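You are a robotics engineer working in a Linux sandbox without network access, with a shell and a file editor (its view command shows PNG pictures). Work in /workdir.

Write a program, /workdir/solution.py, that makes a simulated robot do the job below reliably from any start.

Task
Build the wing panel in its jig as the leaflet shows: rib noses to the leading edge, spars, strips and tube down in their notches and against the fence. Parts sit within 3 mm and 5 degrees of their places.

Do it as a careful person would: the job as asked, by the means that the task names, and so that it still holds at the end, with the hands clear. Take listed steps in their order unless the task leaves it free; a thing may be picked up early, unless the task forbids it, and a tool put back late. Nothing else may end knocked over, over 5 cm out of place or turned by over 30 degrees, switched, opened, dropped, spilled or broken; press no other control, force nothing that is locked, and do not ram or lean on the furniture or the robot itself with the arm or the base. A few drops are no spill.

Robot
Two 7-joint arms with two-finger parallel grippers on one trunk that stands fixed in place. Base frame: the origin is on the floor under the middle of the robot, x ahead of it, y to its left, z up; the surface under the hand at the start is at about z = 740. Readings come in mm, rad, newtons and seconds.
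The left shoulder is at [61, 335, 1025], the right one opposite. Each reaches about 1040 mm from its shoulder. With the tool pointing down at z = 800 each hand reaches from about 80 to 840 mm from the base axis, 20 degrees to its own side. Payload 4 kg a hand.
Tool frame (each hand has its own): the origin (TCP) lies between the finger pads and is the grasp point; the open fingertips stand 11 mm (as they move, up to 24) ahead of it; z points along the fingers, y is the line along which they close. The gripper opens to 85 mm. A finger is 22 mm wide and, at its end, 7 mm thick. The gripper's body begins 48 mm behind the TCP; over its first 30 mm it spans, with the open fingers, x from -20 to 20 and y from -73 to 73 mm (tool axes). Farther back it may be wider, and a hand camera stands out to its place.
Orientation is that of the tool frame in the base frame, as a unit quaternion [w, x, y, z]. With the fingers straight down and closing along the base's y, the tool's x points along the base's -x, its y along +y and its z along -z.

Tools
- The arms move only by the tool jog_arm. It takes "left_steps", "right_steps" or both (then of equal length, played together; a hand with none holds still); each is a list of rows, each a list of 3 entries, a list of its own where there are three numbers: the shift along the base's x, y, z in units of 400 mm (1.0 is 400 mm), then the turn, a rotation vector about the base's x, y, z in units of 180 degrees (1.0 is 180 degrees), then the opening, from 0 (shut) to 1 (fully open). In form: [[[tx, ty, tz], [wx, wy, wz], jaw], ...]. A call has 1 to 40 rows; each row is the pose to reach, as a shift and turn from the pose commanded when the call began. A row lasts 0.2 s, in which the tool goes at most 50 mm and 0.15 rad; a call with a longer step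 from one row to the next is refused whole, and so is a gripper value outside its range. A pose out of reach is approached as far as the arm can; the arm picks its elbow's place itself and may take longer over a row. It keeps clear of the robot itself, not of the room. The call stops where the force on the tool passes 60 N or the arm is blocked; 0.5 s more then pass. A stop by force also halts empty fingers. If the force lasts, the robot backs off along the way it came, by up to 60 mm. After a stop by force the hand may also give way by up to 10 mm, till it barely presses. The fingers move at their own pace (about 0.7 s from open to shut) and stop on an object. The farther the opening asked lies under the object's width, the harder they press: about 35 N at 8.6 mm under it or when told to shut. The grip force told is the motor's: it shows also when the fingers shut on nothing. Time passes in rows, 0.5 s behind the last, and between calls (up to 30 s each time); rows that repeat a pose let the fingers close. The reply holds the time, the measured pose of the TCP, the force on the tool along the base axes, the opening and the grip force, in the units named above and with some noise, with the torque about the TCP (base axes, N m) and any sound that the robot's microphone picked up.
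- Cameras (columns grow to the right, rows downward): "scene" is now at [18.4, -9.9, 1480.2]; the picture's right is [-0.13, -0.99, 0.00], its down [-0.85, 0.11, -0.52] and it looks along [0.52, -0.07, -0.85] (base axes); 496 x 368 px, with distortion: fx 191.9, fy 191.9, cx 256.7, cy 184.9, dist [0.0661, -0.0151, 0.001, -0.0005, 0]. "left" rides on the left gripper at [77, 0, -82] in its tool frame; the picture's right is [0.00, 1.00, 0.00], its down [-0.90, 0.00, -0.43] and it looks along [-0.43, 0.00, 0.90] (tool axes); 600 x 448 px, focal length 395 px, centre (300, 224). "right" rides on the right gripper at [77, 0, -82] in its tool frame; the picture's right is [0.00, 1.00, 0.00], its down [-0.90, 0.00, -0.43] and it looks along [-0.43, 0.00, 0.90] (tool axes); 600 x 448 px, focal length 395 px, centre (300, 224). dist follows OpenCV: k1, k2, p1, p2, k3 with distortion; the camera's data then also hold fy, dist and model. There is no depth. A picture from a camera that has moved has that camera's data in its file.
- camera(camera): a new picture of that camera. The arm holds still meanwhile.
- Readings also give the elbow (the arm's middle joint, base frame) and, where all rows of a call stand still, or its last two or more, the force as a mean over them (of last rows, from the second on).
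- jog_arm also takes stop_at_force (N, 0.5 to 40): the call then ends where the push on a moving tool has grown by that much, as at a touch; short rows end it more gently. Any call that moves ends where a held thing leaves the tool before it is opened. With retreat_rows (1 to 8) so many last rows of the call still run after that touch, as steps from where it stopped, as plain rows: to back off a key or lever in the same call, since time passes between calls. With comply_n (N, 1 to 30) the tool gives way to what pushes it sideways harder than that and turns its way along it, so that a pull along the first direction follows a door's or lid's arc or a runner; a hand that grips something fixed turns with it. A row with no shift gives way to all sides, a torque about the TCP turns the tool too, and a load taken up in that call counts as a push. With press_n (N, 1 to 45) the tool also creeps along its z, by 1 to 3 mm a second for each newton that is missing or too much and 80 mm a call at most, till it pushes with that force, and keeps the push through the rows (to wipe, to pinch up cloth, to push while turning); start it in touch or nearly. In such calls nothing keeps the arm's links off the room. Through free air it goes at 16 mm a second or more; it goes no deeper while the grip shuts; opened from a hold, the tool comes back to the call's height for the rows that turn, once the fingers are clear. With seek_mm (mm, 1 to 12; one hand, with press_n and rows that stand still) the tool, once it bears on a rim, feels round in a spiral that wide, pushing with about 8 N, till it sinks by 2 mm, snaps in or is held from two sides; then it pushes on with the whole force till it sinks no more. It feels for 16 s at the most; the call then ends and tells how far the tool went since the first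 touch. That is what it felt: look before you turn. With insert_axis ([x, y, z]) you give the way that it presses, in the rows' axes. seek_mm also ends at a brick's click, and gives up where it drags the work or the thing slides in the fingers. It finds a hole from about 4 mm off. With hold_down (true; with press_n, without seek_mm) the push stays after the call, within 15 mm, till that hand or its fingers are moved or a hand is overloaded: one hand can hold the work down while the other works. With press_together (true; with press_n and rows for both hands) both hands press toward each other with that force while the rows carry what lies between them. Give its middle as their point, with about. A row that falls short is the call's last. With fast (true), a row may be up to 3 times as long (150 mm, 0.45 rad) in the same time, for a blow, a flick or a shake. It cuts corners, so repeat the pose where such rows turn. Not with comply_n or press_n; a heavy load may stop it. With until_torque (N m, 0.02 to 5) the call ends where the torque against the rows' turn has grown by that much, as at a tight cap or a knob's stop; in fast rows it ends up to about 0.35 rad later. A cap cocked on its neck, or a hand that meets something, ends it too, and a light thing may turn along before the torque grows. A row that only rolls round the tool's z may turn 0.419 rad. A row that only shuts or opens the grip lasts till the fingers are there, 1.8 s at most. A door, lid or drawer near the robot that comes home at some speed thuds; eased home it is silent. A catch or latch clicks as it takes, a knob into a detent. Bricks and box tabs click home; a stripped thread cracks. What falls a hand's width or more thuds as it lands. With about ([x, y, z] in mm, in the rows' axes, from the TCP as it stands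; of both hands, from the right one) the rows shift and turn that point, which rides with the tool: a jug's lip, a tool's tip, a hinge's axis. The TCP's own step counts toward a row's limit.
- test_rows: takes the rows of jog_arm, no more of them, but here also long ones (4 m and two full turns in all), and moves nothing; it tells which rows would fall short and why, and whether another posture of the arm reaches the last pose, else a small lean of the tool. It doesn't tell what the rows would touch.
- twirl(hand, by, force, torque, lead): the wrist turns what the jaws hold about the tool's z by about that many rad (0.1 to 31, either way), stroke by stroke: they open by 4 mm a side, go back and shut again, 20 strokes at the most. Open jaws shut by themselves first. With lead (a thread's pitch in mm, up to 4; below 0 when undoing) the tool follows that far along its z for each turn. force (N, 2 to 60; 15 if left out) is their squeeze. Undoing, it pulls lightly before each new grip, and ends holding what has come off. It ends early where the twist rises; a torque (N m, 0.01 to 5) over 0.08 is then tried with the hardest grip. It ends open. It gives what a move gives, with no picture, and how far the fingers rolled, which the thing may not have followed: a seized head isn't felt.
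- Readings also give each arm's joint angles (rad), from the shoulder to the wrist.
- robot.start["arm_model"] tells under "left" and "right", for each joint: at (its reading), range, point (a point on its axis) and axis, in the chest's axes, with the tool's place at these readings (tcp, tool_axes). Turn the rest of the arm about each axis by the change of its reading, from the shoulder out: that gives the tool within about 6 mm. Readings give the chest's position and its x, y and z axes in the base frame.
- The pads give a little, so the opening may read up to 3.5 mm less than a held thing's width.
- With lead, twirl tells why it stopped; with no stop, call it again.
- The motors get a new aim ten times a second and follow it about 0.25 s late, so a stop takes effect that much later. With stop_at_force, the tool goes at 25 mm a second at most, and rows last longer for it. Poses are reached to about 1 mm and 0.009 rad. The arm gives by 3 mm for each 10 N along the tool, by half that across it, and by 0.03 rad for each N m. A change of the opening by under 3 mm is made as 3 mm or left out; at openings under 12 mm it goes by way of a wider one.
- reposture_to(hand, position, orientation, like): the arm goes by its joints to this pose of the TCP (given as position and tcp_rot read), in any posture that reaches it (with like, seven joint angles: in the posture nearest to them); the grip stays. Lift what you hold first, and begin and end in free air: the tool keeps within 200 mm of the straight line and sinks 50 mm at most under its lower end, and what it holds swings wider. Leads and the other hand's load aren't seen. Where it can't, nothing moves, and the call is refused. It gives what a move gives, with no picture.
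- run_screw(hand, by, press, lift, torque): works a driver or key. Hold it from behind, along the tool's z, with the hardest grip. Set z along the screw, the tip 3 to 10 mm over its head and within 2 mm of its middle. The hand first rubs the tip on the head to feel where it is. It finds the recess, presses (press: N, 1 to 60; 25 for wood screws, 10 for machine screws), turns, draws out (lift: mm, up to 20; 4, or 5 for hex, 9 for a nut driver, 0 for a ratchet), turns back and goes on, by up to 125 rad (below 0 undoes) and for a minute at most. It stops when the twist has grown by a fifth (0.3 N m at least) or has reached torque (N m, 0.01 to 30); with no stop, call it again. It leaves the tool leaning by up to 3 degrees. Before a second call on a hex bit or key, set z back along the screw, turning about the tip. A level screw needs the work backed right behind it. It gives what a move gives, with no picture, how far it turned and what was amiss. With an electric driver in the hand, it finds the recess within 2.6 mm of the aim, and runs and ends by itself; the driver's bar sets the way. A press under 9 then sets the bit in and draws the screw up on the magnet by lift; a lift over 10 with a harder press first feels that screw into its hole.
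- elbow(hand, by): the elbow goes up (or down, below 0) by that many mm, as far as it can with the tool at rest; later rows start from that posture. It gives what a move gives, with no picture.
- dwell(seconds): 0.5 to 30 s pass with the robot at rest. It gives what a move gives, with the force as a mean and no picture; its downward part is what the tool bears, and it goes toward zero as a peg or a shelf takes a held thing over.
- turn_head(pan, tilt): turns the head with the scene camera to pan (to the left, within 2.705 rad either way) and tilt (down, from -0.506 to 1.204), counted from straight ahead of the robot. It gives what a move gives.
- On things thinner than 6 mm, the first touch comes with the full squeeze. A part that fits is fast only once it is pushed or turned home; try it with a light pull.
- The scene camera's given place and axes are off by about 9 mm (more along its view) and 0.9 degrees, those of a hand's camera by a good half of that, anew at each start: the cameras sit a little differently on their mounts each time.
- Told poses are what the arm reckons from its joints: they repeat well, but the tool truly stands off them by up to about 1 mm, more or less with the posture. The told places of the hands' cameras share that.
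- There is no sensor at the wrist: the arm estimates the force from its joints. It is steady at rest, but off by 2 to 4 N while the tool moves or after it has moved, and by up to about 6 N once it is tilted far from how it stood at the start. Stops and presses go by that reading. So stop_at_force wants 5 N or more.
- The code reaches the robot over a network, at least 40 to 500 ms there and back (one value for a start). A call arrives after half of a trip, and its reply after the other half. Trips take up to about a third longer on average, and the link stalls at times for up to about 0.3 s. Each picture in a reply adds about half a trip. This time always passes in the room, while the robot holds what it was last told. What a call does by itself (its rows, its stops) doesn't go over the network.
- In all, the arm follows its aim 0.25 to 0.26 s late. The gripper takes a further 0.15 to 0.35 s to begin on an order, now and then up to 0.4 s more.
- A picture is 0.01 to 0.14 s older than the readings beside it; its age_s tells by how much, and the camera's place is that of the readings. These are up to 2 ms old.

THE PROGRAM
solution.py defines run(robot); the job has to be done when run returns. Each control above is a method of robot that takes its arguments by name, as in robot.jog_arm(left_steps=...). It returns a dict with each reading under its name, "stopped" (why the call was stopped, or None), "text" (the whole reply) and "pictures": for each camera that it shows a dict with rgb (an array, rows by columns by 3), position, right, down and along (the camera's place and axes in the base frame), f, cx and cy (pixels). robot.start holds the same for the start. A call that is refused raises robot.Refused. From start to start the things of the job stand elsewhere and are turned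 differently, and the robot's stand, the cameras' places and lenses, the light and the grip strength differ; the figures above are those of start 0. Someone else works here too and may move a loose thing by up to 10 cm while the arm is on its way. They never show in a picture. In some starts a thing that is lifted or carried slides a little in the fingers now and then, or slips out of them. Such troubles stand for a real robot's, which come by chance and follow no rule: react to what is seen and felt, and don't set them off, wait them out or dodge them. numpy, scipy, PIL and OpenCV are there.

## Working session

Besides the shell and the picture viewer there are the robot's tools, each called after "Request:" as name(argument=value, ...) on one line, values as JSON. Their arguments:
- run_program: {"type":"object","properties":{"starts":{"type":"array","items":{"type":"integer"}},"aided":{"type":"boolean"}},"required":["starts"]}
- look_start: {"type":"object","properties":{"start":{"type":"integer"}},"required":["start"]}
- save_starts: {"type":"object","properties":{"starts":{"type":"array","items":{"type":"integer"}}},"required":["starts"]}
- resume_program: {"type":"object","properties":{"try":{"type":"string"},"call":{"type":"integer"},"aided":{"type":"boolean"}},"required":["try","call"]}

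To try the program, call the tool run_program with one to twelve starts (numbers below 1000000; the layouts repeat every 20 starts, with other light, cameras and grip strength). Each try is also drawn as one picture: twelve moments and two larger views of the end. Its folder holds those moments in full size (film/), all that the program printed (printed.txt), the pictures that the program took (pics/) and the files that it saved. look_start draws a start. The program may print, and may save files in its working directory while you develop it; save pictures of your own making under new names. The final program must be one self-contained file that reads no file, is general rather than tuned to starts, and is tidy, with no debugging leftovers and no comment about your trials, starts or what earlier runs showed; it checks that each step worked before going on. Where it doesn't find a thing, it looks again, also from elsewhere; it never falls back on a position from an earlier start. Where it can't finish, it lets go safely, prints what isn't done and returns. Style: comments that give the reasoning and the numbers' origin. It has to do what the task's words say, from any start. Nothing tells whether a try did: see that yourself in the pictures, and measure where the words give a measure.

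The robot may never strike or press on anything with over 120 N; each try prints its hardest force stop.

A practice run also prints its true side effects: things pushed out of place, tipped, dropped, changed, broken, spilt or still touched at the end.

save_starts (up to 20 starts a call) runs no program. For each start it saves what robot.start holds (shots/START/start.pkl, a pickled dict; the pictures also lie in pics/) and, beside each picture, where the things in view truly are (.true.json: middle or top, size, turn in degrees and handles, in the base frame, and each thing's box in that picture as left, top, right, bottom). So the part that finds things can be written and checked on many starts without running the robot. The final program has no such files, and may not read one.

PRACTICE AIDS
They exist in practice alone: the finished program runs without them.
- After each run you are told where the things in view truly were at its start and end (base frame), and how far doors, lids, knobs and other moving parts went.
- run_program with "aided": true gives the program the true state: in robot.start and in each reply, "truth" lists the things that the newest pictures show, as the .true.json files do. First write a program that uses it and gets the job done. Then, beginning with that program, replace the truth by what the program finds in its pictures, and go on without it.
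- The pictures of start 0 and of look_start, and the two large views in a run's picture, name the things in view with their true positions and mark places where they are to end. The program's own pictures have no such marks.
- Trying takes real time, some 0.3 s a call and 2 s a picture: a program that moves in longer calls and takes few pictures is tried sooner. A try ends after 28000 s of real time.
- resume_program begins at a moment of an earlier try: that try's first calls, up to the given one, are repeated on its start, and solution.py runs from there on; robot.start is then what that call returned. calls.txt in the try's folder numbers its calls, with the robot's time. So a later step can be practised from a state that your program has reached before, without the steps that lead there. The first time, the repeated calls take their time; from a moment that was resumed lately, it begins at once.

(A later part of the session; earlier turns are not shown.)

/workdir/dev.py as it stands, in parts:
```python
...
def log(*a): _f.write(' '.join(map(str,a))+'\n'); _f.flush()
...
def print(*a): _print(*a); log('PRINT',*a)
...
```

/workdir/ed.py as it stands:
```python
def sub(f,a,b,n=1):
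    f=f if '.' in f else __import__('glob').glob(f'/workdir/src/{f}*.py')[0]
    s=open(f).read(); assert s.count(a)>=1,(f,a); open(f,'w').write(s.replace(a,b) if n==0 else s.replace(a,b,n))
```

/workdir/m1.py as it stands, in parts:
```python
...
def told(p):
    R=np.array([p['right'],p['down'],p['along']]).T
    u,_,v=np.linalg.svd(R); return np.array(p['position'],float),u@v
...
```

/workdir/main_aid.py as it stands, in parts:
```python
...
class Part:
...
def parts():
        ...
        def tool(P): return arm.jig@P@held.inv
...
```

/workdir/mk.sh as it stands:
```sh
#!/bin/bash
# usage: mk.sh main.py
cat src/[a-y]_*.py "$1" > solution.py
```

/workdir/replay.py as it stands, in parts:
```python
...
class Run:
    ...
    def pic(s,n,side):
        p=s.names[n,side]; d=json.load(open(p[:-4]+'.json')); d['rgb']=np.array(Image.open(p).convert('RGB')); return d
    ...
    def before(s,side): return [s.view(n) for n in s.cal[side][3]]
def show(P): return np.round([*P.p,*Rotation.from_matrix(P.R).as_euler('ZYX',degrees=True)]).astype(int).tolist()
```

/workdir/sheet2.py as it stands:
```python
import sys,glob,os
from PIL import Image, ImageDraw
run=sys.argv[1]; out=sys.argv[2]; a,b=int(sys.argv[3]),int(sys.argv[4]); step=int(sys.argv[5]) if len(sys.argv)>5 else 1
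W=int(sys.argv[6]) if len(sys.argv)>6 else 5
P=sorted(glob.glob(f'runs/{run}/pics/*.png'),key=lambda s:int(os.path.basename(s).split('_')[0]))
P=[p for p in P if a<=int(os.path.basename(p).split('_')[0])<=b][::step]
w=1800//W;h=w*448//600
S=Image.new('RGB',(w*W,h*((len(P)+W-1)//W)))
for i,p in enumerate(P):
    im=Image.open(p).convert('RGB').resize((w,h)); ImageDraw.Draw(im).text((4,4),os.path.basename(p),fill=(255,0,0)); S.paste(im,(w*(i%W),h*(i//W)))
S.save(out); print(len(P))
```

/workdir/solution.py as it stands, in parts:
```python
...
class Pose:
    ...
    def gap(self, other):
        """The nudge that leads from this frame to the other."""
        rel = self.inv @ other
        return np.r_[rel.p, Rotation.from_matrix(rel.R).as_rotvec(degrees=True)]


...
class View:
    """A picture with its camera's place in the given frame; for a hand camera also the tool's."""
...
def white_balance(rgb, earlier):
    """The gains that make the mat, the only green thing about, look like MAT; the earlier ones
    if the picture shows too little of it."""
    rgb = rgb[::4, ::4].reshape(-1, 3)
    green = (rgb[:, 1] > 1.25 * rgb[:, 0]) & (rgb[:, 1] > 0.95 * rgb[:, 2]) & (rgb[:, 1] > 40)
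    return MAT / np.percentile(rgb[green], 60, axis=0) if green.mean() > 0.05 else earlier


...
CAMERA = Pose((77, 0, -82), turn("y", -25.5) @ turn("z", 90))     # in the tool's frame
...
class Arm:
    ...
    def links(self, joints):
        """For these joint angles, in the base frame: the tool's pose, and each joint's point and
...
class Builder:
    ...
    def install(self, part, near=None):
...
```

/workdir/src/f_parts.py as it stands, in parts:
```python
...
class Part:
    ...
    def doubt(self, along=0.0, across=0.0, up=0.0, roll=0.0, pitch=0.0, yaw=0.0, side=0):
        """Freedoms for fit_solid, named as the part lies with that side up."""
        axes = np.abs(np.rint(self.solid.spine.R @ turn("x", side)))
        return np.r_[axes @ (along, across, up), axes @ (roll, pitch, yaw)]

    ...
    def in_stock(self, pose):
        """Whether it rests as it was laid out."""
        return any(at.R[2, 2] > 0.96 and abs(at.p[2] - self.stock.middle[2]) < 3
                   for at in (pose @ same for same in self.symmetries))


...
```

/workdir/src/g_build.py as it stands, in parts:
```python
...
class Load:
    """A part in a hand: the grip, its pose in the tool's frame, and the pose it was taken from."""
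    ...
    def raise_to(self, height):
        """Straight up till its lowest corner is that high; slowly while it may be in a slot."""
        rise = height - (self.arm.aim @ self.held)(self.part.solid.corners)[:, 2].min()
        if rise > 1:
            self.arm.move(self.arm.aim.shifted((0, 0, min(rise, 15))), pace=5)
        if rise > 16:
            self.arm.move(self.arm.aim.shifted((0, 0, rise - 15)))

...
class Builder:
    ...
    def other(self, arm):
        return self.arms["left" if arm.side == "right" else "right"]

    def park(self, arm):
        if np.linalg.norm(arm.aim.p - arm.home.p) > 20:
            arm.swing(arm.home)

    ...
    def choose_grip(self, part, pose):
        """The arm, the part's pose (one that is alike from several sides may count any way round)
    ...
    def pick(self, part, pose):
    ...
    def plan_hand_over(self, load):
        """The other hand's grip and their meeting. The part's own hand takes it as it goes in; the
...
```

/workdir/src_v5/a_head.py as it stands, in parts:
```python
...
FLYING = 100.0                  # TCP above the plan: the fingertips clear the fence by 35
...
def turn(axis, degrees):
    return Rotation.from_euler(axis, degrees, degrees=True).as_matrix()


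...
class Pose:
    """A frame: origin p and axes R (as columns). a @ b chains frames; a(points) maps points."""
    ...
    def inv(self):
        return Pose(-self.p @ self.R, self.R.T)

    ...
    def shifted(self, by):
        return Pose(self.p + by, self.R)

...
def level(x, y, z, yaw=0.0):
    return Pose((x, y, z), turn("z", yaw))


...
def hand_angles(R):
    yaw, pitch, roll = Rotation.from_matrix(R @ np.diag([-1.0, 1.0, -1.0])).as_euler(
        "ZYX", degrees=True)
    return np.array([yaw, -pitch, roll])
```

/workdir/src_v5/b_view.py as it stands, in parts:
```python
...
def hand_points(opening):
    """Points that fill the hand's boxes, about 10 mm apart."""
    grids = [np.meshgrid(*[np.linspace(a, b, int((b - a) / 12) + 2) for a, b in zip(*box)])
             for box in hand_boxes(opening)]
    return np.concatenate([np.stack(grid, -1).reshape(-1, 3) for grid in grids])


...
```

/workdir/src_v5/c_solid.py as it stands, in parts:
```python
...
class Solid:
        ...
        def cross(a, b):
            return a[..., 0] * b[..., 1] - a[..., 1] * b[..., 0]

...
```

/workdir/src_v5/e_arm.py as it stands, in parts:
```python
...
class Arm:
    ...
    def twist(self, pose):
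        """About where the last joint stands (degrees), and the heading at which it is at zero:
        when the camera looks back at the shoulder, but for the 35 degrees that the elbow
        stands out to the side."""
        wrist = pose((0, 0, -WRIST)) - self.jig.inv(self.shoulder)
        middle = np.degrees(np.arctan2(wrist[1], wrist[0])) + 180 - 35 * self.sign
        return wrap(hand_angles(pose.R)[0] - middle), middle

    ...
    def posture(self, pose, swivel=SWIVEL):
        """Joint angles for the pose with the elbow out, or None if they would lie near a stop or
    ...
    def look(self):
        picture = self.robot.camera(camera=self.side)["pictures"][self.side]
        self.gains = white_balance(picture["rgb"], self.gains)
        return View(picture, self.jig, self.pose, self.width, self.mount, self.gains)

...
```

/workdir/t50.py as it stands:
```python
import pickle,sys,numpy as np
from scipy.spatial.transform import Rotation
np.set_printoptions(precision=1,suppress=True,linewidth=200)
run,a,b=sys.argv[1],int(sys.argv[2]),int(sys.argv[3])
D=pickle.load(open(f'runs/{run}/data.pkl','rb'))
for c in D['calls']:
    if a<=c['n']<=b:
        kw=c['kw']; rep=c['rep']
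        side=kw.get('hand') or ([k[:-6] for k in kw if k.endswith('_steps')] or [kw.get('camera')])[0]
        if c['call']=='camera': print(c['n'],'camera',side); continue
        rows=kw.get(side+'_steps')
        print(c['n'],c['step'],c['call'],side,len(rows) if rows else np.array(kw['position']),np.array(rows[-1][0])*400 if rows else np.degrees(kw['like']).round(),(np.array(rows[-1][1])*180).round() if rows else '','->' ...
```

```bash
cd /workdir && python - <<'E'
from ed import sub
sub('g_','0.15 * (not part.in_stock(pose)) - endless))','0.15 * (pose.R[2, 2] < 0.99) - endless))')
sub('g_','''        starts, loose = [pose], 3 if part.kind == "tip" else 1
''','''        starts = [pose]
''')
sub('g_','''        doubt = part.doubt(5 * loose, 3 * loose, 4 * loose, 8, 1, 1)
''','''        doubt = part.doubt(*((16, 8, 12) if part.kind == "tip" else (4, 3, 4)), 8, 1, 1)
''')
E
./mk.sh /dev/null; cat > t82.py <<'E'
from replay import *
import time
class R:
    class Refused(Exception): pass
def builder(n,run=None):
    rob=R(); rob.start=pickle.load(open(f'shots/{n}/start.pkl','rb')); b=Builder(rob)
    return b
if __name__=='__main__':
  r=Run('029_start202'); b=builder(2); b.placed=b.parts[:13]; part=b.parts[13]
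  def P_(x,y,z,a,b,c): return Pose((x,y,z),turn('ZYX',(a,b,c)))
  for J in [(606,95),(456,45),(656,-105),(506,-55)]:
    for a in b.arms.values(): a.jig=level(*J,752.)
    for P in [P_(-192,-144,0,-136,0,180),P_(-170,-100,0,-60,0,180),P_(-170,-100,0,90,0,180),P_(0,-181,38,0,0,180),P_(0,-181,38,180,0,180),P_(-170,-100,-12.3,70,0,90),P_(-170,-100,-12.3,-100,0,90)]:
        t=time.time()
        try:
            arm,pose,grip=b.choose_grip(part,P); out=[(arm.side,grip.side,grip.point.round().tolist(),hand_angles((pose@grip.tool).R).round().tolist())]
            load=Load(arm,part,grip,grip.tool.inv,pose)
            while not load.ready:
                g,pose,sw=b.plan_hand_over(load); load=Load(b.other(load.arm),part,g,g.tool.inv,pose); out.append((load.arm.side,g.point.round().tolist(),hand_angles(g.tool.R).round().tolist()))
        except Trouble as e: out.append(e)
        print(J,show(P),out,round(time.time()-t))
E
python t82.py
```

```text
(606, 95) [-192, -144, 0, -136, 0, 180] [('left', 180, [79.0, 3.0, 4.0], [44.0, -0.0, 0.0]), ('right', [-64.0, 1.0, 12.0], [180.0, -0.0, 0.0])] 0
(606, 95) [-170, -100, 0, -60, 0, 180] [('left', 180, [-0.0, -1.0, 4.0], [120.0, -0.0, 0.0]), ('right', [-64.0, 1.0, 12.0], [180.0, -0.0, 0.0])] 0
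(606, 95) [-170, -100, 0, 90, 0, 180] [('left', 180, [79.0, 3.0, 1.0], [-90.0, 16.0, 0.0]), ('right', [-64.0, 1.0, 12.0], [180.0, -0.0, 0.0])] 0
(606, 95) [0, -181, 38, 0, 0, 180] [('left', 180, [79.0, 3.0, 2.0], [-180.0, -12.0, 0.0]), ('right', [-64.0, 1.0, 12.0], [180.0, -0.0, 0.0])] 0
(606, 95) [0, -181, 38, 180, 0, 180] [('left', 180, [79.0, 3.0, 4.0], [-0.0, -0.0, 0.0]), ('right', [-64.0, 1.0, 12.0], [180.0, -0.0, 0.0])] 0
(606, 95) [-170, -100, -12, 70, 0, 90] [('left', 90, [0.0, 11.0, 6.0], [-110.0, 0.0, 0.0]), ('right', [-64.0, 1.0, 12.0], [180.0, -0.0, 0.0])] 0
(606, 95) [-170, -100, -12, -100, 0, 90] [('left', 90, [0.0, 11.0, 6.0], [80.0, -0.0, 0.0]), ('right', [-64.0, 1.0, 12.0], [180.0, -0.0, 0.0])] 0
(456, 45) [-192, -144, 0, -136, 0, 180] [('left', 180, [79.0, 3.0, 4.0], [44.0, -0.0, 0.0]), ('right', [-64.0, 1.0, 12.0], [180.0, -0.0, 0.0])] 0
(456, 45) [-170, -100, 0, -60, 0, 180] [('left', 180, [-0.0, -1.0, 4.0], [120.0, -0.0, 0.0]), ('right', [-64.0, 1.0, 12.0], [180.0, -0.0, 0.0])] 0
(456, 45) [-170, -100, 0, 90, 0, 180] [('left', 180, [79.0, 3.0, 4.0], [90.0, -0.0, 0.0]), ('right', [-64.0, 1.0, 12.0], [180.0, -0.0, 0.0])] 0
(456, 45) [0, -181, 38, 0, 0, 180] [('left', 180, [79.0, 3.0, 4.0], [-180.0, -0.0, 0.0]), ('right', [-64.0, 1.0, 12.0], [180.0, -0.0, 0.0])] 0
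(456, 45) [0, -181, 38, 180, 0, 180] [('left', 180, [79.0, 3.0, 4.0], [-0.0, -0.0, 0.0]), ('right', [-64.0, 1.0, 12.0], [180.0, -0.0, 0.0])] 0
(456, 45) [-170, -100, -12, 70, 0, 90] [('left', 90, [0.0, 11.0, 6.0], [70.0, -0.0, 0.0]), ('right', [-64.0, 1.0, 12.0], [180.0, -0.0, 0.0])] 0
(456, 45) [-170, -100, -12, -100, 0, 90] [('left', 90, [0.0, 11.0, 6.0], [80.0, -0.0, 0.0]), ('right', [-64.0, 1.0, 12.0], [180.0, -0.0, 0.0])] 0
(656, -105) [-192, -144, 0, -136, 0, 180] [('left', 180, [-0.0, -1.0, 3.0], [44.0, -4.0, 0.0]), ('right', [-64.0, 1.0, 12.0], [180.0, -0.0, 0.0])] 1
(656, -105) [-170, -100, 0, -60, 0, 180] [('left', 180, [-0.0, -1.0, 4.0], [120.0, -0.0, 0.0]), ('right', [-64.0, 1.0, 12.0], [180.0, -0.0, 0.0])] 0
(656, -105) [-170, -100, 0, 90, 0, 180] [('left', 180, [79.0, 3.0, 4.0], [90.0, -0.0, 0.0]), ('right', [-64.0, 1.0, 12.0], [180.0, -0.0, 0.0])] 0
(656, -105) [0, -181, 38, 0, 0, 180] [('right', 180, [79.0, 3.0, 4.0], [-180.0, -0.0, 0.0]), ('left', [-0.0, -1.0, 18.0], [180.0, 60.0, 0.0]), ('right', [-64.0, 1.0, 13.0], [180.0, -4.0, 0.0])] 1
(656, -105) [0, -181, 38, 180, 0, 180] [('right', 180, [79.0, 3.0, 4.0], [-0.0, -0.0, 0.0]), ('left', [-0.0, -1.0, 18.0], [180.0, 60.0, 0.0]), ('right', [-64.0, 1.0, 13.0], [180.0, -4.0, 0.0])] 1
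(656, -105) [-170, -100, -12, 70, 0, 90] [('left', 90, [0.0, 14.0, 6.0], [-110.0, 16.0, 0.0]), ('right', [-64.0, 1.0, 12.0], [180.0, -0.0, 0.0])] 0
(656, -105) [-170, -100, -12, -100, 0, 90] [('left', 90, [0.0, 11.0, 6.0], [80.0, -0.0, 0.0]), ('right', [-64.0, 1.0, 12.0], [180.0, -0.0, 0.0])] 0
(506, -55) [-192, -144, 0, -136, 0, 180] [('left', 180, [79.0, 3.0, 4.0], [44.0, -0.0, 0.0]), ('right', [-64.0, 1.0, 12.0], [180.0, -0.0, 0.0])] 0
(506, -55) [-170, -100, 0, -60, 0, 180] [('left', 180, [-0.0, -1.0, 4.0], [120.0, -0.0, 0.0]), ('right', [-64.0, 1.0, 12.0], [180.0, -0.0, 0.0])] 0
(506, -55) [-170, -100, 0, 90, 0, 180] [('left', 180, [79.0, 3.0, 4.0], [90.0, -0.0, 0.0]), ('right', [-64.0, 1.0, 12.0], [180.0, -0.0, 0.0])] 0
(506, -55) [0, -181, 38, 0, 0, 180] [('left', 180, [-0.0, -1.0, 3.0], [-180.0, -8.0, 0.0]), ('right', [-64.0, 1.0, 12.0], [180.0, -0.0, 0.0])] 0
(506, -55) [0, -181, 38, 180, 0, 180] [('left', 180, [79.0, 3.0, 4.0], [-0.0, -0.0, 0.0]), ('right', [-64.0, 1.0, 12.0], [180.0, -0.0, 0.0])] 0
(506, -55) [-170, -100, -12, 70, 0, 90] [('left', 90, [0.0, 11.0, 6.0], [70.0, -0.0, 0.0]), ('right', [-64.0, 1.0, 12.0], [180.0, -0.0, 0.0])] 0
(506, -55) [-170, -100, -12, -100, 0, 90] [('left', 90, [0.0, 11.0, 6.0], [80.0, -0.0, 0.0]), ('right', [-64.0, 1.0, 12.0], [180.0, -0.0, 0.0])] 0
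```

```bash
cd /workdir && python - <<'E'
from ed import sub
sub('f_','''        # Spots that will do for lifting it or handing it over.
        self.holds = 0.3 * np.array([0, 1, -1, 2, -2, 3, -3]) * self.solid.box[1][self.solid.long]
''','''        # Spots that will do for lifting it or handing it over; the tip's ends taper too steeply.
        step = (0.2 if kind == "tip" else 0.3) * self.solid.box[1][self.solid.long]
        self.holds = step * np.array([0, 1, -1, 2, -2, 3, -3])
''')
E
./mk.sh /dev/null; python t82.py | cut -c1-190 | head -14
cat > mkres.py <<'E'
"""mkres.py RUN NPLACED x y z : dev build that goes on from a resumed moment of RUN."""
import sys,base64,pickle,subprocess,cv2
subprocess.run(['./mk.sh','/dev/null'])
from replay import *
run,n=sys.argv[1],int(sys.argv[2]); near=sys.argv[3] if len(sys.argv)>3 else 'None'
r=Run(run); D={}
for side in('left','right'):
    m,p,R,ns=r.cal[side]; pics=[]
    for k in ns:
        d=r.pic(k,side); d['rgb']=cv2.imencode('.png',d['rgb'])[1].tobytes(); pics.append(d)
    D[side]=(m.tolist(),p.tolist(),R.tolist(),pics)
extra=open(sys.argv[4]).read() if len(sys.argv)>4 else ''
open('devres.py','w').write(open('dev.py').read()+f'''
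import base64
_R=pickle.loads(base64.b64decode({base64.b64encode(pickle.dumps(D))!r}))
def build(b):
    for side,arm in b.arms.items():
        m,p,R,pics=_R[side]; model=b.robot.start["arm_model"][side]
        log('model',np.abs(np.array(model['at'])-b.robot.start[side+'_joint angles']).max())
        if np.abs(np.array(model['at'])-b.robot.start[side+'_joint angles']).max()>0.01:
            chest=Pose(b.robot.start["chest position"], np.array(b.robot.start["chest axes"]).T)
            arm.tool=chest@Pose(model['tcp'],np.array(model['tool_axes']).T)
        log('fk',arm.links(np.array(b.robot.start[side+'_joint angles']))[0].gap(arm.pose))
        arm.jig=Pose(p,np.array(R)); arm.mount=np.array(m); arm.jaw=arm.width; b.before[side]=[]
        for d in pics:
            d['rgb']=cv2.imdecode(np.frombuffer(d['rgb'],np.uint8),1); v=View(d,arm.jig,None,85.,arm.mount,white_balance(d['rgb'],arm.gains)); v.tool=v.told@CAMERA.inv; b.before[side].append(v)
    b.placed=b.parts[:{n}]
    _go(b)
def _go(b):
    part=b.parts[{n}]; b.install(part,{near}); b.placed.append(part)
Builder.build=build
'''+extra)
subprocess.run(['./mk.sh','devres.py'])
E
python mkres.py 029_start202 13 "level(-200,-120,40,30)"; python -c "import solution"; ls -la solution.py
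```

```text
(606, 95) [-192, -144, 0, -136, 0, 180] [('left', 180, [-0.0, -1.0, 4.0], [44.0, -0.0, 0.0]), ('right', [-64.0, 1.0, 12.0], [180.0, -0.0, 0.0])] 0
(606, 95) [-170, -100, 0, -60, 0, 180] [('left', 180, [-0.0, -1.0, 4.0], [120.0, -0.0, 0.0]), ('right', [-64.0, 1.0, 12.0], [180.0, -0.0, 0.0])] 0
(606, 95) [-170, -100, 0, 90, 0, 180] [('left', 180, [-0.0, -1.0, 4.0], [90.0, -0.0, 0.0]), ('right', [-64.0, 1.0, 12.0], [180.0, -0.0, 0.0])] 0
(606, 95) [0, -181, 38, 0, 0, 180] [('left', 180, [-0.0, -1.0, 4.0], [-180.0, -0.0, 0.0]), ('right', [-64.0, 1.0, 12.0], [180.0, -0.0, 0.0])] 0
(606, 95) [0, -181, 38, 180, 0, 180] [('left', 180, [-0.0, -1.0, 4.0], [-0.0, -0.0, 0.0]), ('right', [-64.0, 1.0, 12.0], [180.0, -0.0, 0.0])] 0
(606, 95) [-170, -100, -12, 70, 0, 90] [('left', 90, [0.0, 11.0, 6.0], [-110.0, 0.0, 0.0]), ('right', [-64.0, 1.0, 12.0], [180.0, -0.0, 0.0])] 0
(606, 95) [-170, -100, -12, -100, 0, 90] [('left', 90, [0.0, 11.0, 6.0], [80.0, -0.0, 0.0]), ('right', [-64.0, 1.0, 12.0], [180.0, -0.0, 0.0])] 0
(456, 45) [-192, -144, 0, -136, 0, 180] [('left', 180, [-0.0, -1.0, 4.0], [44.0, -0.0, 0.0]), ('right', [-64.0, 1.0, 12.0], [180.0, -0.0, 0.0])] 0
(456, 45) [-170, -100, 0, -60, 0, 180] [('left', 180, [-0.0, -1.0, 4.0], [120.0, -0.0, 0.0]), ('right', [-64.0, 1.0, 12.0], [180.0, -0.0, 0.0])] 0
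(456, 45) [-170, -100, 0, 90, 0, 180] [('left', 180, [-0.0, -1.0, 4.0], [90.0, -0.0, 0.0]), ('right', [-64.0, 1.0, 12.0], [180.0, -0.0, 0.0])] 0
(456, 45) [0, -181, 38, 0, 0, 180] [('left', 180, [-0.0, -1.0, 4.0], [-180.0, -0.0, 0.0]), ('right', [-64.0, 1.0, 12.0], [180.0, -0.0, 0.0])] 0
(456, 45) [0, -181, 38, 180, 0, 180] [('left', 180, [-0.0, -1.0, 4.0], [-0.0, -0.0, 0.0]), ('right', [-64.0, 1.0, 12.0], [180.0, -0.0, 0.0])] 0
(456, 45) [-170, -100, -12, 70, 0, 90] [('left', 90, [0.0, 11.0, 6.0], [70.0, -0.0, 0.0]), ('right', [-64.0, 1.0, 12.0], [180.0, -0.0, 0.0])] 0
(456, 45) [-170, -100, -12, -100, 0, 90] [('left', 90, [0.0, 11.0, 6.0], [80.0, -0.0, 0.0]), ('right', [-64.0, 1.0, 12.0], [180.0, -0.0, 0.0])] 0
-rw-r--r-- 1 agent agent 3577241 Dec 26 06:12 solution.py
```

Request:
resume_program(try="029_start202", call=524, aided=true)

```text
start 202: the program ran to its end; ended at 1503 s after 94 calls; force stops 0; side effects: none; picture: runs/030_start202/film.png
truly, at the start (base frame, mm): plywood rib middle [543.0, -302.0, 769.0], turned -90.0 degrees; plywood rib middle [542.0, -164.0, 769.0], turned -90.0 degrees; plywood rib middle [542.0, -233.0, 769.0], turned -90.0 degrees; balsa rib middle [542.0, -141.0, 769.0], turned -90.0 degrees; balsa rib middle [542.0, -187.0, 769.0], turned -90.0 degrees; balsa rib middle [542.0, -210.0, 769.0], turned -90.0 degrees; balsa rib middle [542.0, -256.0, 769.0], turned -90.0 degrees; balsa rib middle [542.0, -279.0, 769.0], turned -90.0 degrees; balsa rib middle [543.0, -325.0, 769.0], turned -90.0 degrees; trailing edge middle [593.0, 482.0, 756.0], turned -2.0 degrees; leading edge middle [565.0, 432.0, 759.0], turned 178.0 degrees; carbon strip middle [590.0, 408.0, 755.0], turned -2.0 degrees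; spruce spar middle [589.0, 379.0, 756.0], turned -2.0 degrees; carbon strip middle [588.0, 350.0, 755.0], turned -2.0 degrees; spruce spar middle [586.0, 321.0, 756.0], turned -2.0 degrees; brass joiner tube middle [408.0, 120.0, 744.0], turned -113.0 degrees
truly, at the end (base frame, mm): plywood rib middle [606.0, 175.0, 775.0], turned -90.0 degrees; plywood rib middle [606.0, 255.0, 776.0], turned -90.0 degrees; plywood rib middle [606.0, 215.0, 775.0], turned -90.0 degrees; balsa rib middle [606.0, 135.0, 775.0], turned -90.0 degrees; balsa rib middle [606.0, 95.0, 775.0], turned -90.0 degrees; balsa rib middle [606.0, 55.0, 775.0], turned -90.0 degrees; balsa rib middle [606.0, 15.0, 775.0], turned -90.0 degrees; balsa rib middle [606.0, -25.0, 775.0], turned -90.0 degrees; balsa rib middle [606.0, -65.0, 775.0], turned -90.0 degrees; trailing edge middle [518.0, 96.0, 766.0], turned -90.0 degrees; leading edge middle [687.0, 96.0, 769.0], turned -90.0 degrees; carbon strip middle [590.0, 408.0, 755.0], turned -2.0 degrees; spruce spar middle [589.0, 379.0, 756.0], turned -2.0 degrees; carbon strip middle [588.0, 350.0, 755.0], turned -2.0 degrees; spruce spar middle [633.0, 96.0, 766.0], turned -90.0 degrees; brass joiner tube middle [605.0, 211.0, 779.0], turned 90.0 degrees
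wing tip: the left arm did not get there: it fell short
```

```bash
cd /workdir && cut -c1-220 runs/030_start202/log.txt; python sheet2.py 030_start202 /tmp/a.png 1 2000 1 5
```

```text
model 2.86418
fk [ 0.31  0.39  0.15 -0.01 -0.02 -0.02]
model 2.6559
fk [-0.27  0.07  0.32 -0.12 -0.05  0.01]
0s call 0 wing tip
   strays 0 17 [(0.62, [-178, -135, -6, 45, 0, -33], ''), (0.54, [-196, -144, -7, 44, 0, 26], '')]
   refine 3 0.58 [-184, -134, -8, 44, 1, 30] 
   inspect 1.2 [-192, -144, 0, -136, 0, -179] 
   FIND 22 [-192, -144, 0, -136, 0, -179] 
   grip left side 180 [44.  0. -1.] [-0. -1.  4.]
   fit last_look [7] [ 0.2  -0.09  0.    0.    0.    0.03] [0.56 0.6 ] 
    clasp 30 32.1 [ 0.5  0.2 -0.9] [-1.4, 1.1, 1.9]
   PLAN 32 [-64.   1.  12.] [ -83.  -84. -173.] [-83. -84.   7.] {'left': 55.0, 'right': 55.0}
   REFUSED 34 hand_over reposture_to it found no way there; nothing moved
   REFUSED 35 hand_over reposture_to it found no way there; nothing moved
   TROUBLE 39 hand_over the left arm did not get there: it fell short
PRINT wing tip: the left arm did not get there: it fell short
   TROUBLE 41 put_back the left arm did not get there: it fell short
    SOUND 42 heard: thud
   strays 8 15 [(0.64, [-136, 144, 12, 4, -11, -26], ''), (0.5, [-132, 157, -2, 8, -8, 25], '')]
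   refine 11 0.6 [-136, 147, 6, 4, -11, 8] 
   inspect 1.32 [-137, 146, 7, 4, -12, 4] 
   FIND 65 [-137, 146, 7, 4, -12, 4] 
   grip right side 0 [-176.  -12.   -4.] [-64.   1.  12.]
   fit last_look [15] [-0.01 -0.56  0.   -0.    0.    0.05] [0.86 0.66] 
    clasp 72 26.7 [-0.3  0.  -0.1] [1.6, -1.1, 0.8]
   jig 17 [ 0.43 -0.03  0.11  0.03  0.01  0.01] 1.0
   fit measure [16] [ 0.48  0.    0.94 -0.    0.36  0.  ] [0.66 0.84] 
   fit measure [17] [ 0.36 -0.31 -0.   -0.    0.    0.28] [0.51 0.46] 
   fit measure [16, 17] [-0.52  0.17 -1.04 -0.   -0.56 -0.12] [0.64 0.71] 
   lower 84 -0.19 [-0.05 -0.08 12.42  0.12 -0.03  0.05] [1.4, 0.1, -0.1] 26.7 
   fit seated [18] [ 0.62  0.    0.92  0.   -0.08  0.  ] [0.78 0.43] 
   fit seated [18] [ 0.62  0.    0.92  0.   -0.08  0.  ] [0.78 0.42] 
end 1503.0
19
```

View /tmp/a.png

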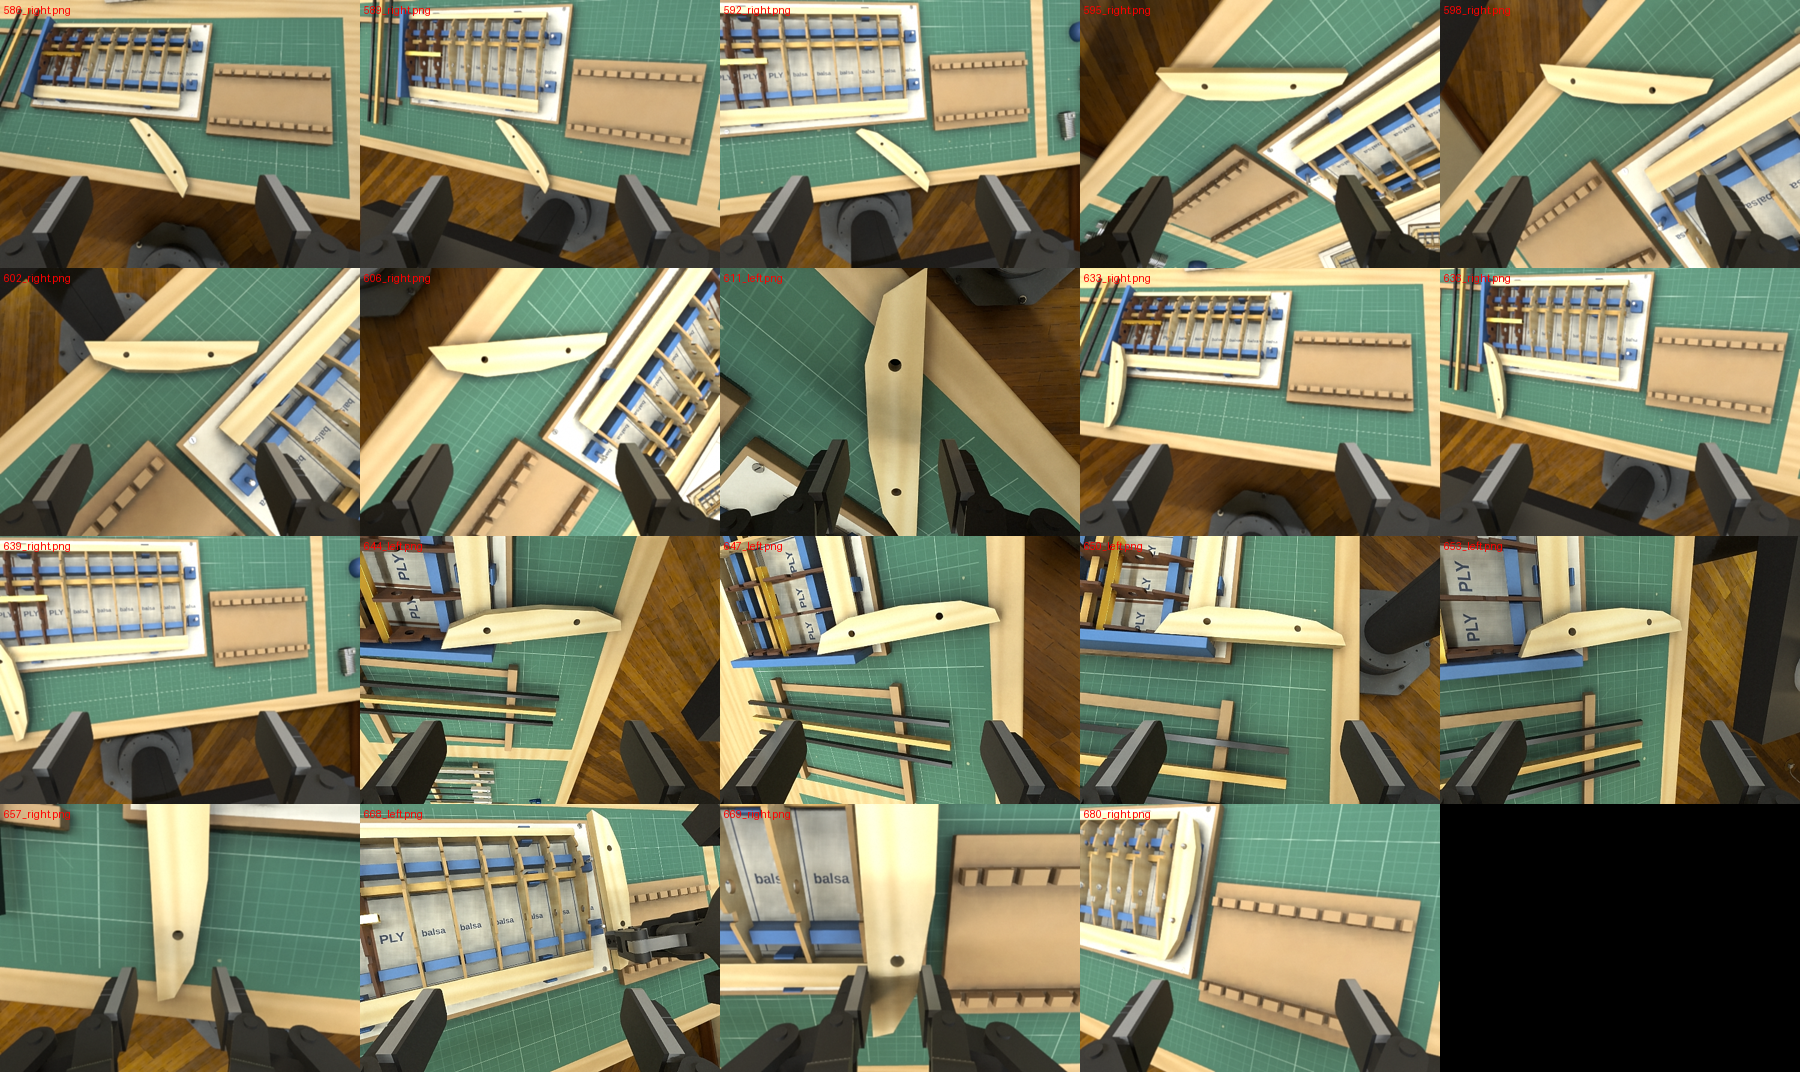

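```bash
cd /workdir && python t50.py 030_start202 26 46; python - <<'E'
import pickle,numpy as np
s=pickle.load(open('shots/2/start.pkl','rb')); print(np.degrees(s['arm_model']['left']['range']).round())
E
grep -h "REFUSED" runs/02[1-8]_*/log.txt | awk '{print $3,$4,$5,$6,$7,$8,$9}' | sort | uniq -c; grep -c PLAN runs/02[1-8]_*/log.txt | grep -v ':0'
```

```text
26 last_look jog_arm left 2 [ 0. -0.  0.] [ 0.  0. -0.] -> [412.8 -49.6 794.5] [ 15.  61. -61.  90.  59.  64.  45.] 46.8 None
27 camera left
28 clasp jog_arm left 2 [-0.1 -0.2  0. ] [ 0. -0. -0.] -> [413.  -50.6 794.4] [ 16.  61. -61.  90.  59.  64.  45.] 46.8 None
29 clasp jog_arm left 7 [  0.6  -0.5 -32. ] [ 0.  0. -0.] -> [413.2 -51.  762.7] [ 16.  64. -58.  91.  61.  61.  43.] 46.8 None
30 clasp jog_arm left 3 [ 0. -0.  0.] [ 0.  0. -0.] -> [413.2 -51.  763.5] [ 16.  64. -59.  91.  61.  61.  44.] 32.1 None
31 install jog_arm left 3 [ 0.  0. 15.] [ 0.  0. -0.] -> [413.9 -50.3 778.2] [ 16.  62. -59.  90.  60.  62.  45.] 32.1 None
32 install jog_arm left 2 [ 0.  0. 63.] [ 0.  0. -0.] -> [413.6 -50.4 841.4] [ 15.  58. -64.  88.  55.  69.  48.] 32.1 None
33 hand_over jog_arm left 3 [ 0.  0. 15.] [ 0.  0. -0.] -> [413.5 -51.1 855.5] [ 15.  56. -65.  87.  54.  70.  49.] 32.1 None
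34 hand_over jog_arm left 2 [ 0.  0. 51.] [ 0.  0. -0.] -> [413.5 -50.2 906.8] [ 14.  53. -68.  83.  50.  76.  51.] 32.1 None
35 hand_over reposture_to left [ 430.  450. 1010.] [-69.  42. -90.  97.  42.  85. -26.]  -> [ 430.1  449.5 1010.1] [-69.  40. -87.  97.  40.  83. -23.] 31.5 None
36 hand_over jog_arm left 40 [  36.2 -308.6  -31.6] [-101.  -66.  -86.] -> [449.1 290.4 994.1] [ 51.  78.  71.  61.   4. 118. -56.] 31.5 None
37 hand_over jog_arm right 3 [-0.  0.  0.] [0. 0. 0.] -> [ 430.  -449.7 1009.8] [-69.  39. -87.  97.  40.  83. -23.] 48.0 None
38 hand_over reposture_to right [ 469.7 -122.3  932.2] [-49.  74. -56. 110. -40.  45. 139.]  -> [ 470.  -122.1  932.2] [-49.  75. -57. 109. -39.  44. 138.] 48.0 None
39 hand_over jog_arm left 25 [  21.7 -267.1  -11.8] [ 57.  37. 132.] -> [449.2 290.5 994.2] [ 51.  78.  71.  61.   4. 118. -56.] 31.5 None
40 put_back reposture_to right [ 430. -450. 1010.] [-69.  42. -90.  97.  42.  85. -26.]  -> [ 430.5 -450.  1010.2] [-68.  39. -87.  96.  39.  83. -23.] 48.0 None
41 put_back jog_arm left 37 [ -35.8 -341.7 -154.4] [ 36. -97. 118.] -> [437.6 182.9 945.2] [ 96.  54.  65. 107.  12.  56. -48.] 31.5 None
42 let_go jog_arm left 3 [0. 0. 0.] [-0. -0. -0.] -> [437.7 183.4 945.4] [ 96.  54.  65. 107.  12.  56. -48.] 36.9 None
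43 find reposture_to left [ 430.  450. 1010.] [-69.  42. -90.  97.  42.  85. -26.]  -> [ 429.9  449.4 1010.4] [-68.  39. -87.  96.  40.  83. -24.] 36.9 None
44 survey reposture_to right [ 334.4 -147.6 1065.1] [ -38.   39. -137.  134.   70.   82. -115.]  -> [ 334.3 -147.5 1064.4] [ -40.   38. -137.  134.   69.   81. -114.] 48.0 None
45 survey jog_arm right 3 [ 0. -0.  0.] [0. 0. 0.] -> [ 334.2 -147.6 1064.8] [ -40.   38. -137.  134.   69.   81. -114.] 85.2 None
46 camera right
[[-175.  175.]
 [-126.  126.]
 [-175.  175.]
 [   2.  145.]
 [-175.  175.]
 [-117.  117.]
 [-175.  175.]]
     11 find reposture_to it found no way there;
     15 hand_over reposture_to it found no way there;
      2 pick reposture_to it found no way there;
     58 survey reposture_to it found no way there;
runs/021_start41/log.txt:1
runs/021_start42/log.txt:4
runs/023_start64/log.txt:2
runs/023_start65/log.txt:2
runs/024_start72/log.txt:4
runs/024_start73/log.txt:7
runs/024_start77/log.txt:4
runs/024_start79/log.txt:2
runs/025_start80/log.txt:2
runs/025_start81/log.txt:2
runs/025_start82/log.txt:1
runs/025_start83/log.txt:2
runs/025_start85/log.txt:2
runs/025_start86/log.txt:2
runs/025_start87/log.txt:3
runs/026_start120/log.txt:1
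runs/026_start127/log.txt:2
runs/026_start88/log.txt:3
runs/026_start89/log.txt:1
runs/026_start90/log.txt:3
runs/026_start91/log.txt:2
runs/026_start92/log.txt:2
runs/026_start93/log.txt:3
runs/027_start134/log.txt:1
runs/027_start136/log.txt:2
runs/027_start142/log.txt:1
```

```bash
cd /workdir && ./mk.sh /dev/null && cat > t83.py <<'E'
from t82 import *
r=Run('029_start202'); b=builder(2); b.placed=b.parts[:13]; part=b.parts[13]
for s,a in b.arms.items(): m,p,R,_=r.cal[s]; a.jig=Pose(p,R)
P=Pose((-192,-144,0),turn('ZYX',(-136,0,180)))
arm,pose,grip=b.choose_grip(part,P); load=Load(arm,part,grip,grip.tool.inv,pose)
g,pose,sw=b.plan_hand_over(load); goal=pose@load.held.inv@Pose((0,0,-80)); q=arm.posture(goal,sw['left']); print(np.degrees(q).round(),arm.jig(goal.p),arm.twist(goal))
for q0 in(np.radians([14,53,-68,83,50,76,51]),np.radians([-69,40,-87,97,40,83,-23])):
    a=arm.links(q0)[0]; z=arm.links(q)[0]
    for t in np.linspace(0,1,11):
        T,pts,_=arm.links(q0+t*(q-q0)); d=(z.p-a.p)/np.linalg.norm(z.p-a.p)
        print(round(t,1),T.p.round(),np.linalg.norm(np.cross(T.p-a.p,d)).round(),(T@load.held)(part.solid.corners)[:,2].min().round(),T(hand_points(30))[:,2].min().round(),pts[3].round())
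E
python t83.py; for f in $(grep -l "REFUSED.*hand_over" runs/02[1-8]_*/log.txt); do echo $f; grep -A2 "REFUSED.*hand_over" $f | cut -c1-100; done | head -80
```

```text
[-46.  76. -55. 110. -51.  52. 150.] [470.1  101.89 974.13] (np.float64(136.23874851019787), np.float64(155.4265547048144))
0.0 [412. -53. 908.] 0.0 884.0 887.0 [ 385.  259. 1282.]
0.1 [385. -20. 882.] 48.0 843.0 858.0 [ 400.  291. 1269.]
0.2 [357.   3. 871.] 85.0 815.0 844.0 [ 412.  326. 1255.]
0.3 [334.  17. 871.] 109.0 800.0 844.0 [ 420.  363. 1240.]
0.4 [320.  24. 881.] 120.0 797.0 856.0 [ 423.  402. 1225.]
0.5 [318.  27. 898.] 119.0 804.0 876.0 [ 421.  441. 1210.]
0.6 [328.  29. 919.] 107.0 819.0 900.0 [ 414.  481. 1195.]
0.7 [352.  34. 940.] 87.0 837.0 913.0 [ 402.  520. 1179.]
0.8 [386.  47. 958.] 61.0 855.0 918.0 [ 386.  557. 1163.]
0.9 [427.  69. 970.] 32.0 869.0 918.0 [ 365.  593. 1147.]
1.0 [470. 102. 974.] 0.0 874.0 898.0 [ 339.  627. 1130.]
0.0 [ 427.  453. 1006.] 0.0 983.0 986.0 [ 144.  582. 1351.]
0.1 [414. 399. 981.] 28.0 954.0 956.0 [ 163.  597. 1333.]
0.2 [401. 346. 969.] 48.0 939.0 940.0 [ 182.  609. 1315.]
0.3 [391. 296. 967.] 60.0 927.0 936.0 [ 202.  619. 1295.]
0.4 [386. 252. 973.] 67.0 916.0 938.0 [ 222.  627. 1274.]
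0.5 [387. 213. 983.] 69.0 910.0 944.0 [ 243.  633. 1252.]
0.6 [394. 182. 994.] 67.0 908.0 956.0 [ 263.  636. 1229.]
0.7 [ 408.  156. 1001.] 59.0 908.0 956.0 [ 283.  637. 1205.]
0.8 [ 427.  135. 1002.] 46.0 905.0 952.0 [ 303.  636. 1181.]
0.9 [449. 117. 994.] 27.0 895.0 933.0 [ 321.  632. 1156.]
1.0 [470. 102. 974.] 0.0 874.0 898.0 [ 339.  627. 1130.]
runs/023_start64/log.txt
   REFUSED 619 hand_over reposture_to it found no way there; nothing moved
   fit last_look [147] [ 1.79 -1.45  0.    0.    0.    0.07] [0.62 0.46] T[-0.   0.3 -2.2] y0 t19
    clasp 630 2.7 [ 0.  -0.1 -0. ] [1.0, 0.0, 0.4]
runs/023_start65/log.txt
   REFUSED 420 hand_over reposture_to it found no way there; nothing moved
   fit last_look [86] [-2.18  0.63 -0.    0.   -0.    0.05] [0.42 0.38] T[-1.2  1.3 -1.4] y0 t23
    clasp 433 2.7 [1.  0.  0.1] [-0.7, -1.2, 1.4]
runs/024_start72/log.txt
   REFUSED 337 hand_over reposture_to it found no way there; nothing moved
   fit last_look [79] [ 0.44 -0.42 -0.    0.    0.    0.07] [0.6  0.34] T[0.3 0.1 1.1] y-0 t17
    clasp 348 2.9 [-0.3 -0.   0.1] [-2.3, 1.8, -0.8]
runs/024_start73/log.txt
   REFUSED 328 hand_over reposture_to it found no way there; nothing moved
   fit last_look [78] [-3.75 -1.77 -0.    0.    0.    0.25] [0.64 0.29] T[ 8.6 -0.5 -5.4] y-0 t14
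   TROUBLE 339 clasp the fingers shut to 0.0 mm, not 3.0
--
   REFUSED 624 hand_over reposture_to it found no way there; nothing moved
   fit last_look [128] [ 5.05 -1.81  0.    0.    0.    0.08] [0.63 0.56] T[ 0.2  0.2 -4.4] y-0 t16
   TROUBLE 635 clasp the fingers shut to 0.0 mm, not 3.0
runs/024_start79/log.txt
   REFUSED 324 hand_over reposture_to it found no way there; nothing moved
   fit last_look [68] [ 0.74 -1.62  0.    0.   -0.    0.27] [0.45 0.4 ] T[ 1.5 -0.8 -3.7] y-0 t17
    clasp 335 2.9 [ 0.1 -0.2  0.3] [1.1, -3.0, 2.6]
runs/025_start80/log.txt
   REFUSED 457 hand_over reposture_to it found no way there; nothing moved
   fit last_look [118] [ 3.17 -1.23  0.   -0.    0.    0.15] [0.61 0.57] T[ 0.  -0.4 -1.2] y-0 t23
    clasp 468 3.1 [-0.  -0.   0.1] [-0.6, 0.5, -1.5]
runs/025_start82/log.txt
   REFUSED 163 hand_over reposture_to it found no way there; nothing moved
   fit last_look [38] [ 3.16 -0.07 -0.   -0.    0.   -0.01] [0.79 0.61] T[-0.2  0.6 -0.5] y16 t49
    clasp 174 3.2 [ 0.3 -0.4 -0.5] [1.7, -2.1, 0.8]
runs/025_start83/log.txt
   REFUSED 185 hand_over reposture_to it found no way there; nothing moved
   fit last_look [41] [ 2.87  1.5   0.   -0.   -0.    0.19] [0.58 0.37] T[-0.6 -0.2 -0.1] y-0 t19
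    clasp 196 2.7 [0.2 0.1 0.4] [2.1, -2.1, 1.6]
runs/026_start127/log.txt
   REFUSED 174 hand_over reposture_to it found no way there; nothing moved
   fit last_look [39] [ 1.02  0.65  0.   -0.    0.   -0.54] [0.42 0.37] T[-8.   0.7 -2.6] y1 t16
    clasp 185 2.9 [ 0.2 -0.5  0.1] [-3.0, -2.7, -0.1]
runs/026_start88/log.txt
   REFUSED 148 hand_over reposture_to it found no way there; nothing moved
   fit last_look [33] [ 1.88 -1.82  0.    0.    0.    0.15] [0.46 0.41] T[-1.4  0.7 -2.4] y-0 t19
    clasp 159 2.8 [-0.3 -0.6  0.3] [2.4, -2.8, 0.2]
runs/026_start89/log.txt
   REFUSED 461 hand_over reposture_to it found no way there; nothing moved
   fit last_look [122] [ 2.97 -0.22  0.   -0.    0.   -0.03] [0.77 0.58] T[-2.5 -0.8 -1. ] y-4 t87
    clasp 472 2.9 [ 0.1 -0.   0. ] [-0.5, -2.7, 0.9]
runs/026_start90/log.txt
   REFUSED 182 hand_over reposture_to it found no way there; nothing moved
   fit last_look [39] [-3.5   0.87  0.   -0.    0.    0.25] [0.56 0.34] T[ 0.2 -0.3 -1.3] y-0 t17
    clasp 193 3.3 [-0.2  0.3  0.1] [1.7, 0.2, -1.0]
runs/026_start92/log.txt
   REFUSED 211 hand_over reposture_to it found no way there; nothing moved
   fit last_look [47] [ 4.04  0.94 -0.    0.    0.    0.06] [0.56 0.38] T[ 0.1 -0.1 -3.4] y-0 t16
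    clasp 222 2.8 [-0.1  0.1 -0.1] [-0.6, 0.0, 0.9]
runs/026_start93/log.txt
   REFUSED 546 hand_over reposture_to it found no way there; nothing moved
   fit last_look [124] [ 0.84  2.12  0.    0.    0.   -0.37] [0.3  0.39] T[ 2.9  0.5 -1.6] y1 t41
    clasp 557 3.2 [-0.3 -0.9  0.4] [-1.6, 2.9, 5.5]
```

```bash
cd /workdir && cat > x1.py <<'E'
def _go(b):
    part=b.parts[13]; P=Pose((-192,-144,0),turn('ZYX',(-136,0,180)))
    b.park(b.arms['right'])
    load=b.pick(part,P); arm=load.arm; load.raise_to(FLYING+30)
    g,pose,sw=b.plan_hand_over(load); goal=pose@load.held.inv@Pose((0,0,-80))
    def tryit(name,T,q):
        x,y,z,w=Rotation.from_matrix(T.R).as_quat(); kw={} if q is None else dict(like=list(map(float,q)))
        try: arm.reply=b.robot.reposture_to(hand='left',position=T.p.tolist(),orientation=[w,x,y,z],**kw); arm.commanded=T
        except b.robot.Refused: log(name,'no',None if q is None else np.degrees(q).round()); return False
        log(name,'YES',T.p.round(),np.degrees(arm.reply['left_joint angles']).round(),arm.width); return True
    def home(): return tryit('home',arm.jig@arm.home,arm.posture(arm.home))
    home(); q0=np.array(arm.reply['left_joint angles']); q=arm.posture(goal)
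    if tryit('direct',arm.jig@goal,q): home()
    if tryit('nolike',arm.jig@goal,None): home()
    for s in(30,5,80):
        qq=arm.posture(goal,s)
        if qq is not None and tryit(f'swivel {s}',arm.jig@goal,qq): home()
    for up in(40,100):
        G=goal.shifted((0,0,up))
        if tryit(f'up {up}',arm.jig@G,arm.posture(G)): home()
    for t in(0.25,0.5,0.75,0.9,1):
        qq=q0+t*(q-q0); tryit(f'stage {t}',arm.links(qq)[0],qq)
    arm.look()
    home()
E
python mkres.py 029_start202 13 None x1.py
```

```text
(no output)
```

Request:
resume_program(try="029_start202", call=524, aided=true)

```text
start 202: the program ran to its end; ended at 1231 s after 24 calls; force stops 0; side effects: wp tip is still touched; picture: runs/031_start202/film.png
truly, at the start (base frame, mm): plywood rib middle [543.0, -302.0, 769.0], turned -90.0 degrees; plywood rib middle [542.0, -164.0, 769.0], turned -90.0 degrees; plywood rib middle [542.0, -233.0, 769.0], turned -90.0 degrees; balsa rib middle [542.0, -141.0, 769.0], turned -90.0 degrees; balsa rib middle [542.0, -187.0, 769.0], turned -90.0 degrees; balsa rib middle [542.0, -210.0, 769.0], turned -90.0 degrees; balsa rib middle [542.0, -256.0, 769.0], turned -90.0 degrees; balsa rib middle [542.0, -279.0, 769.0], turned -90.0 degrees; balsa rib middle [543.0, -325.0, 769.0], turned -90.0 degrees; trailing edge middle [593.0, 482.0, 756.0], turned -2.0 degrees; leading edge middle [565.0, 432.0, 759.0], turned 178.0 degrees; carbon strip middle [590.0, 408.0, 755.0], turned -2.0 degrees; spruce spar middle [589.0, 379.0, 756.0], turned -2.0 degrees; carbon strip middle [588.0, 350.0, 755.0], turned -2.0 degrees; spruce spar middle [586.0, 321.0, 756.0], turned -2.0 degrees; brass joiner tube middle [408.0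, 120.0, 744.0], turned -113.0 degrees
truly, at the end (base frame, mm): plywood rib middle [606.0, 175.0, 775.0], turned -90.0 degrees; plywood rib middle [606.0, 255.0, 775.0], turned -90.0 degrees; plywood rib middle [606.0, 215.0, 775.0], turned -90.0 degrees; balsa rib middle [606.0, 135.0, 775.0], turned -90.0 degrees; balsa rib middle [606.0, 95.0, 775.0], turned -90.0 degrees; balsa rib middle [606.0, 55.0, 775.0], turned -90.0 degrees; balsa rib middle [606.0, 15.0, 775.0], turned -90.0 degrees; balsa rib middle [606.0, -25.0, 775.0], turned -90.0 degrees; balsa rib middle [606.0, -65.0, 775.0], turned -90.0 degrees; trailing edge middle [518.0, 96.0, 766.0], turned -90.0 degrees; leading edge middle [687.0, 96.0, 769.0], turned -90.0 degrees; carbon strip middle [590.0, 408.0, 755.0], turned -2.0 degrees; spruce spar middle [589.0, 379.0, 756.0], turned -2.0 degrees; carbon strip middle [588.0, 350.0, 755.0], turned -2.0 degrees; spruce spar middle [633.0, 96.0, 766.0], turned -90.0 degrees; brass joiner tube middle [605.0, 211.0, 779.0], turned 90.0 degrees
```

```bash
cd /workdir && grep -v REFUSED runs/031_start202/log.txt | cut -c1-200
```

```text
model 2.86418
fk [ 0.31  0.39  0.15 -0.01 -0.02 -0.02]
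model 2.6559
fk [-0.27  0.07  0.32 -0.12 -0.05  0.01]
   grip left side 180 [44. -0.  0.] [-0. -1.  4.]
   fit last_look [0] [ 0.46  0.09  0.   -0.   -0.   -0.19] [0.57 0.67] T[-0.9  0.1 -0.1] y180 t180
    clasp 8 32.1 [ 0.2  0.  -0.4] [-0.3, 1.7, 2.1]
   PLAN 10 [-64.   1.  12.] [ -79.  -84. -169.] [-79. -84.  11.] {'left': 55.0, 'right': 55.0}
home YES [ 430.  450. 1010.] [-69.  39. -87.  97.  40.  83. -23.] 32.1
direct no [-46.  76. -55. 110. -52.  52. 150.]
nolike no None
swivel 30 no [-33.  64. -32. 110. -68.  72. 162.]
swivel 80 no [-52.  92. -74. 109. -23.  37. 124.]
up 40 no [-47.  72. -58. 111. -53.  52. 146.]
up 100 no [-49.  65. -63. 111. -55.  53. 139.]
stage 0.25 YES [398. 319. 969.] [-63.  47. -77. 100.  15.  74.  22.] 32.1
stage 0.5 YES [388. 213. 984.] [-57.  58. -71. 103.  -6.  67.  64.] 32.1
stage 0.75 YES [ 418.  144. 1004.] [-52.  67. -63. 107. -28.  59. 106.] 32.1
stage 0.9 YES [449. 117. 994.] [-48.  73. -59. 109. -42.  54. 132.] 32.1
stage 1 YES [471. 102. 974.] [-46.  77. -56. 110. -50.  51. 149.] 32.1
home YES [ 430.  450. 1010.] [-68.  40. -87.  97.  40.  83. -23.] 32.1
end 1230.6
```

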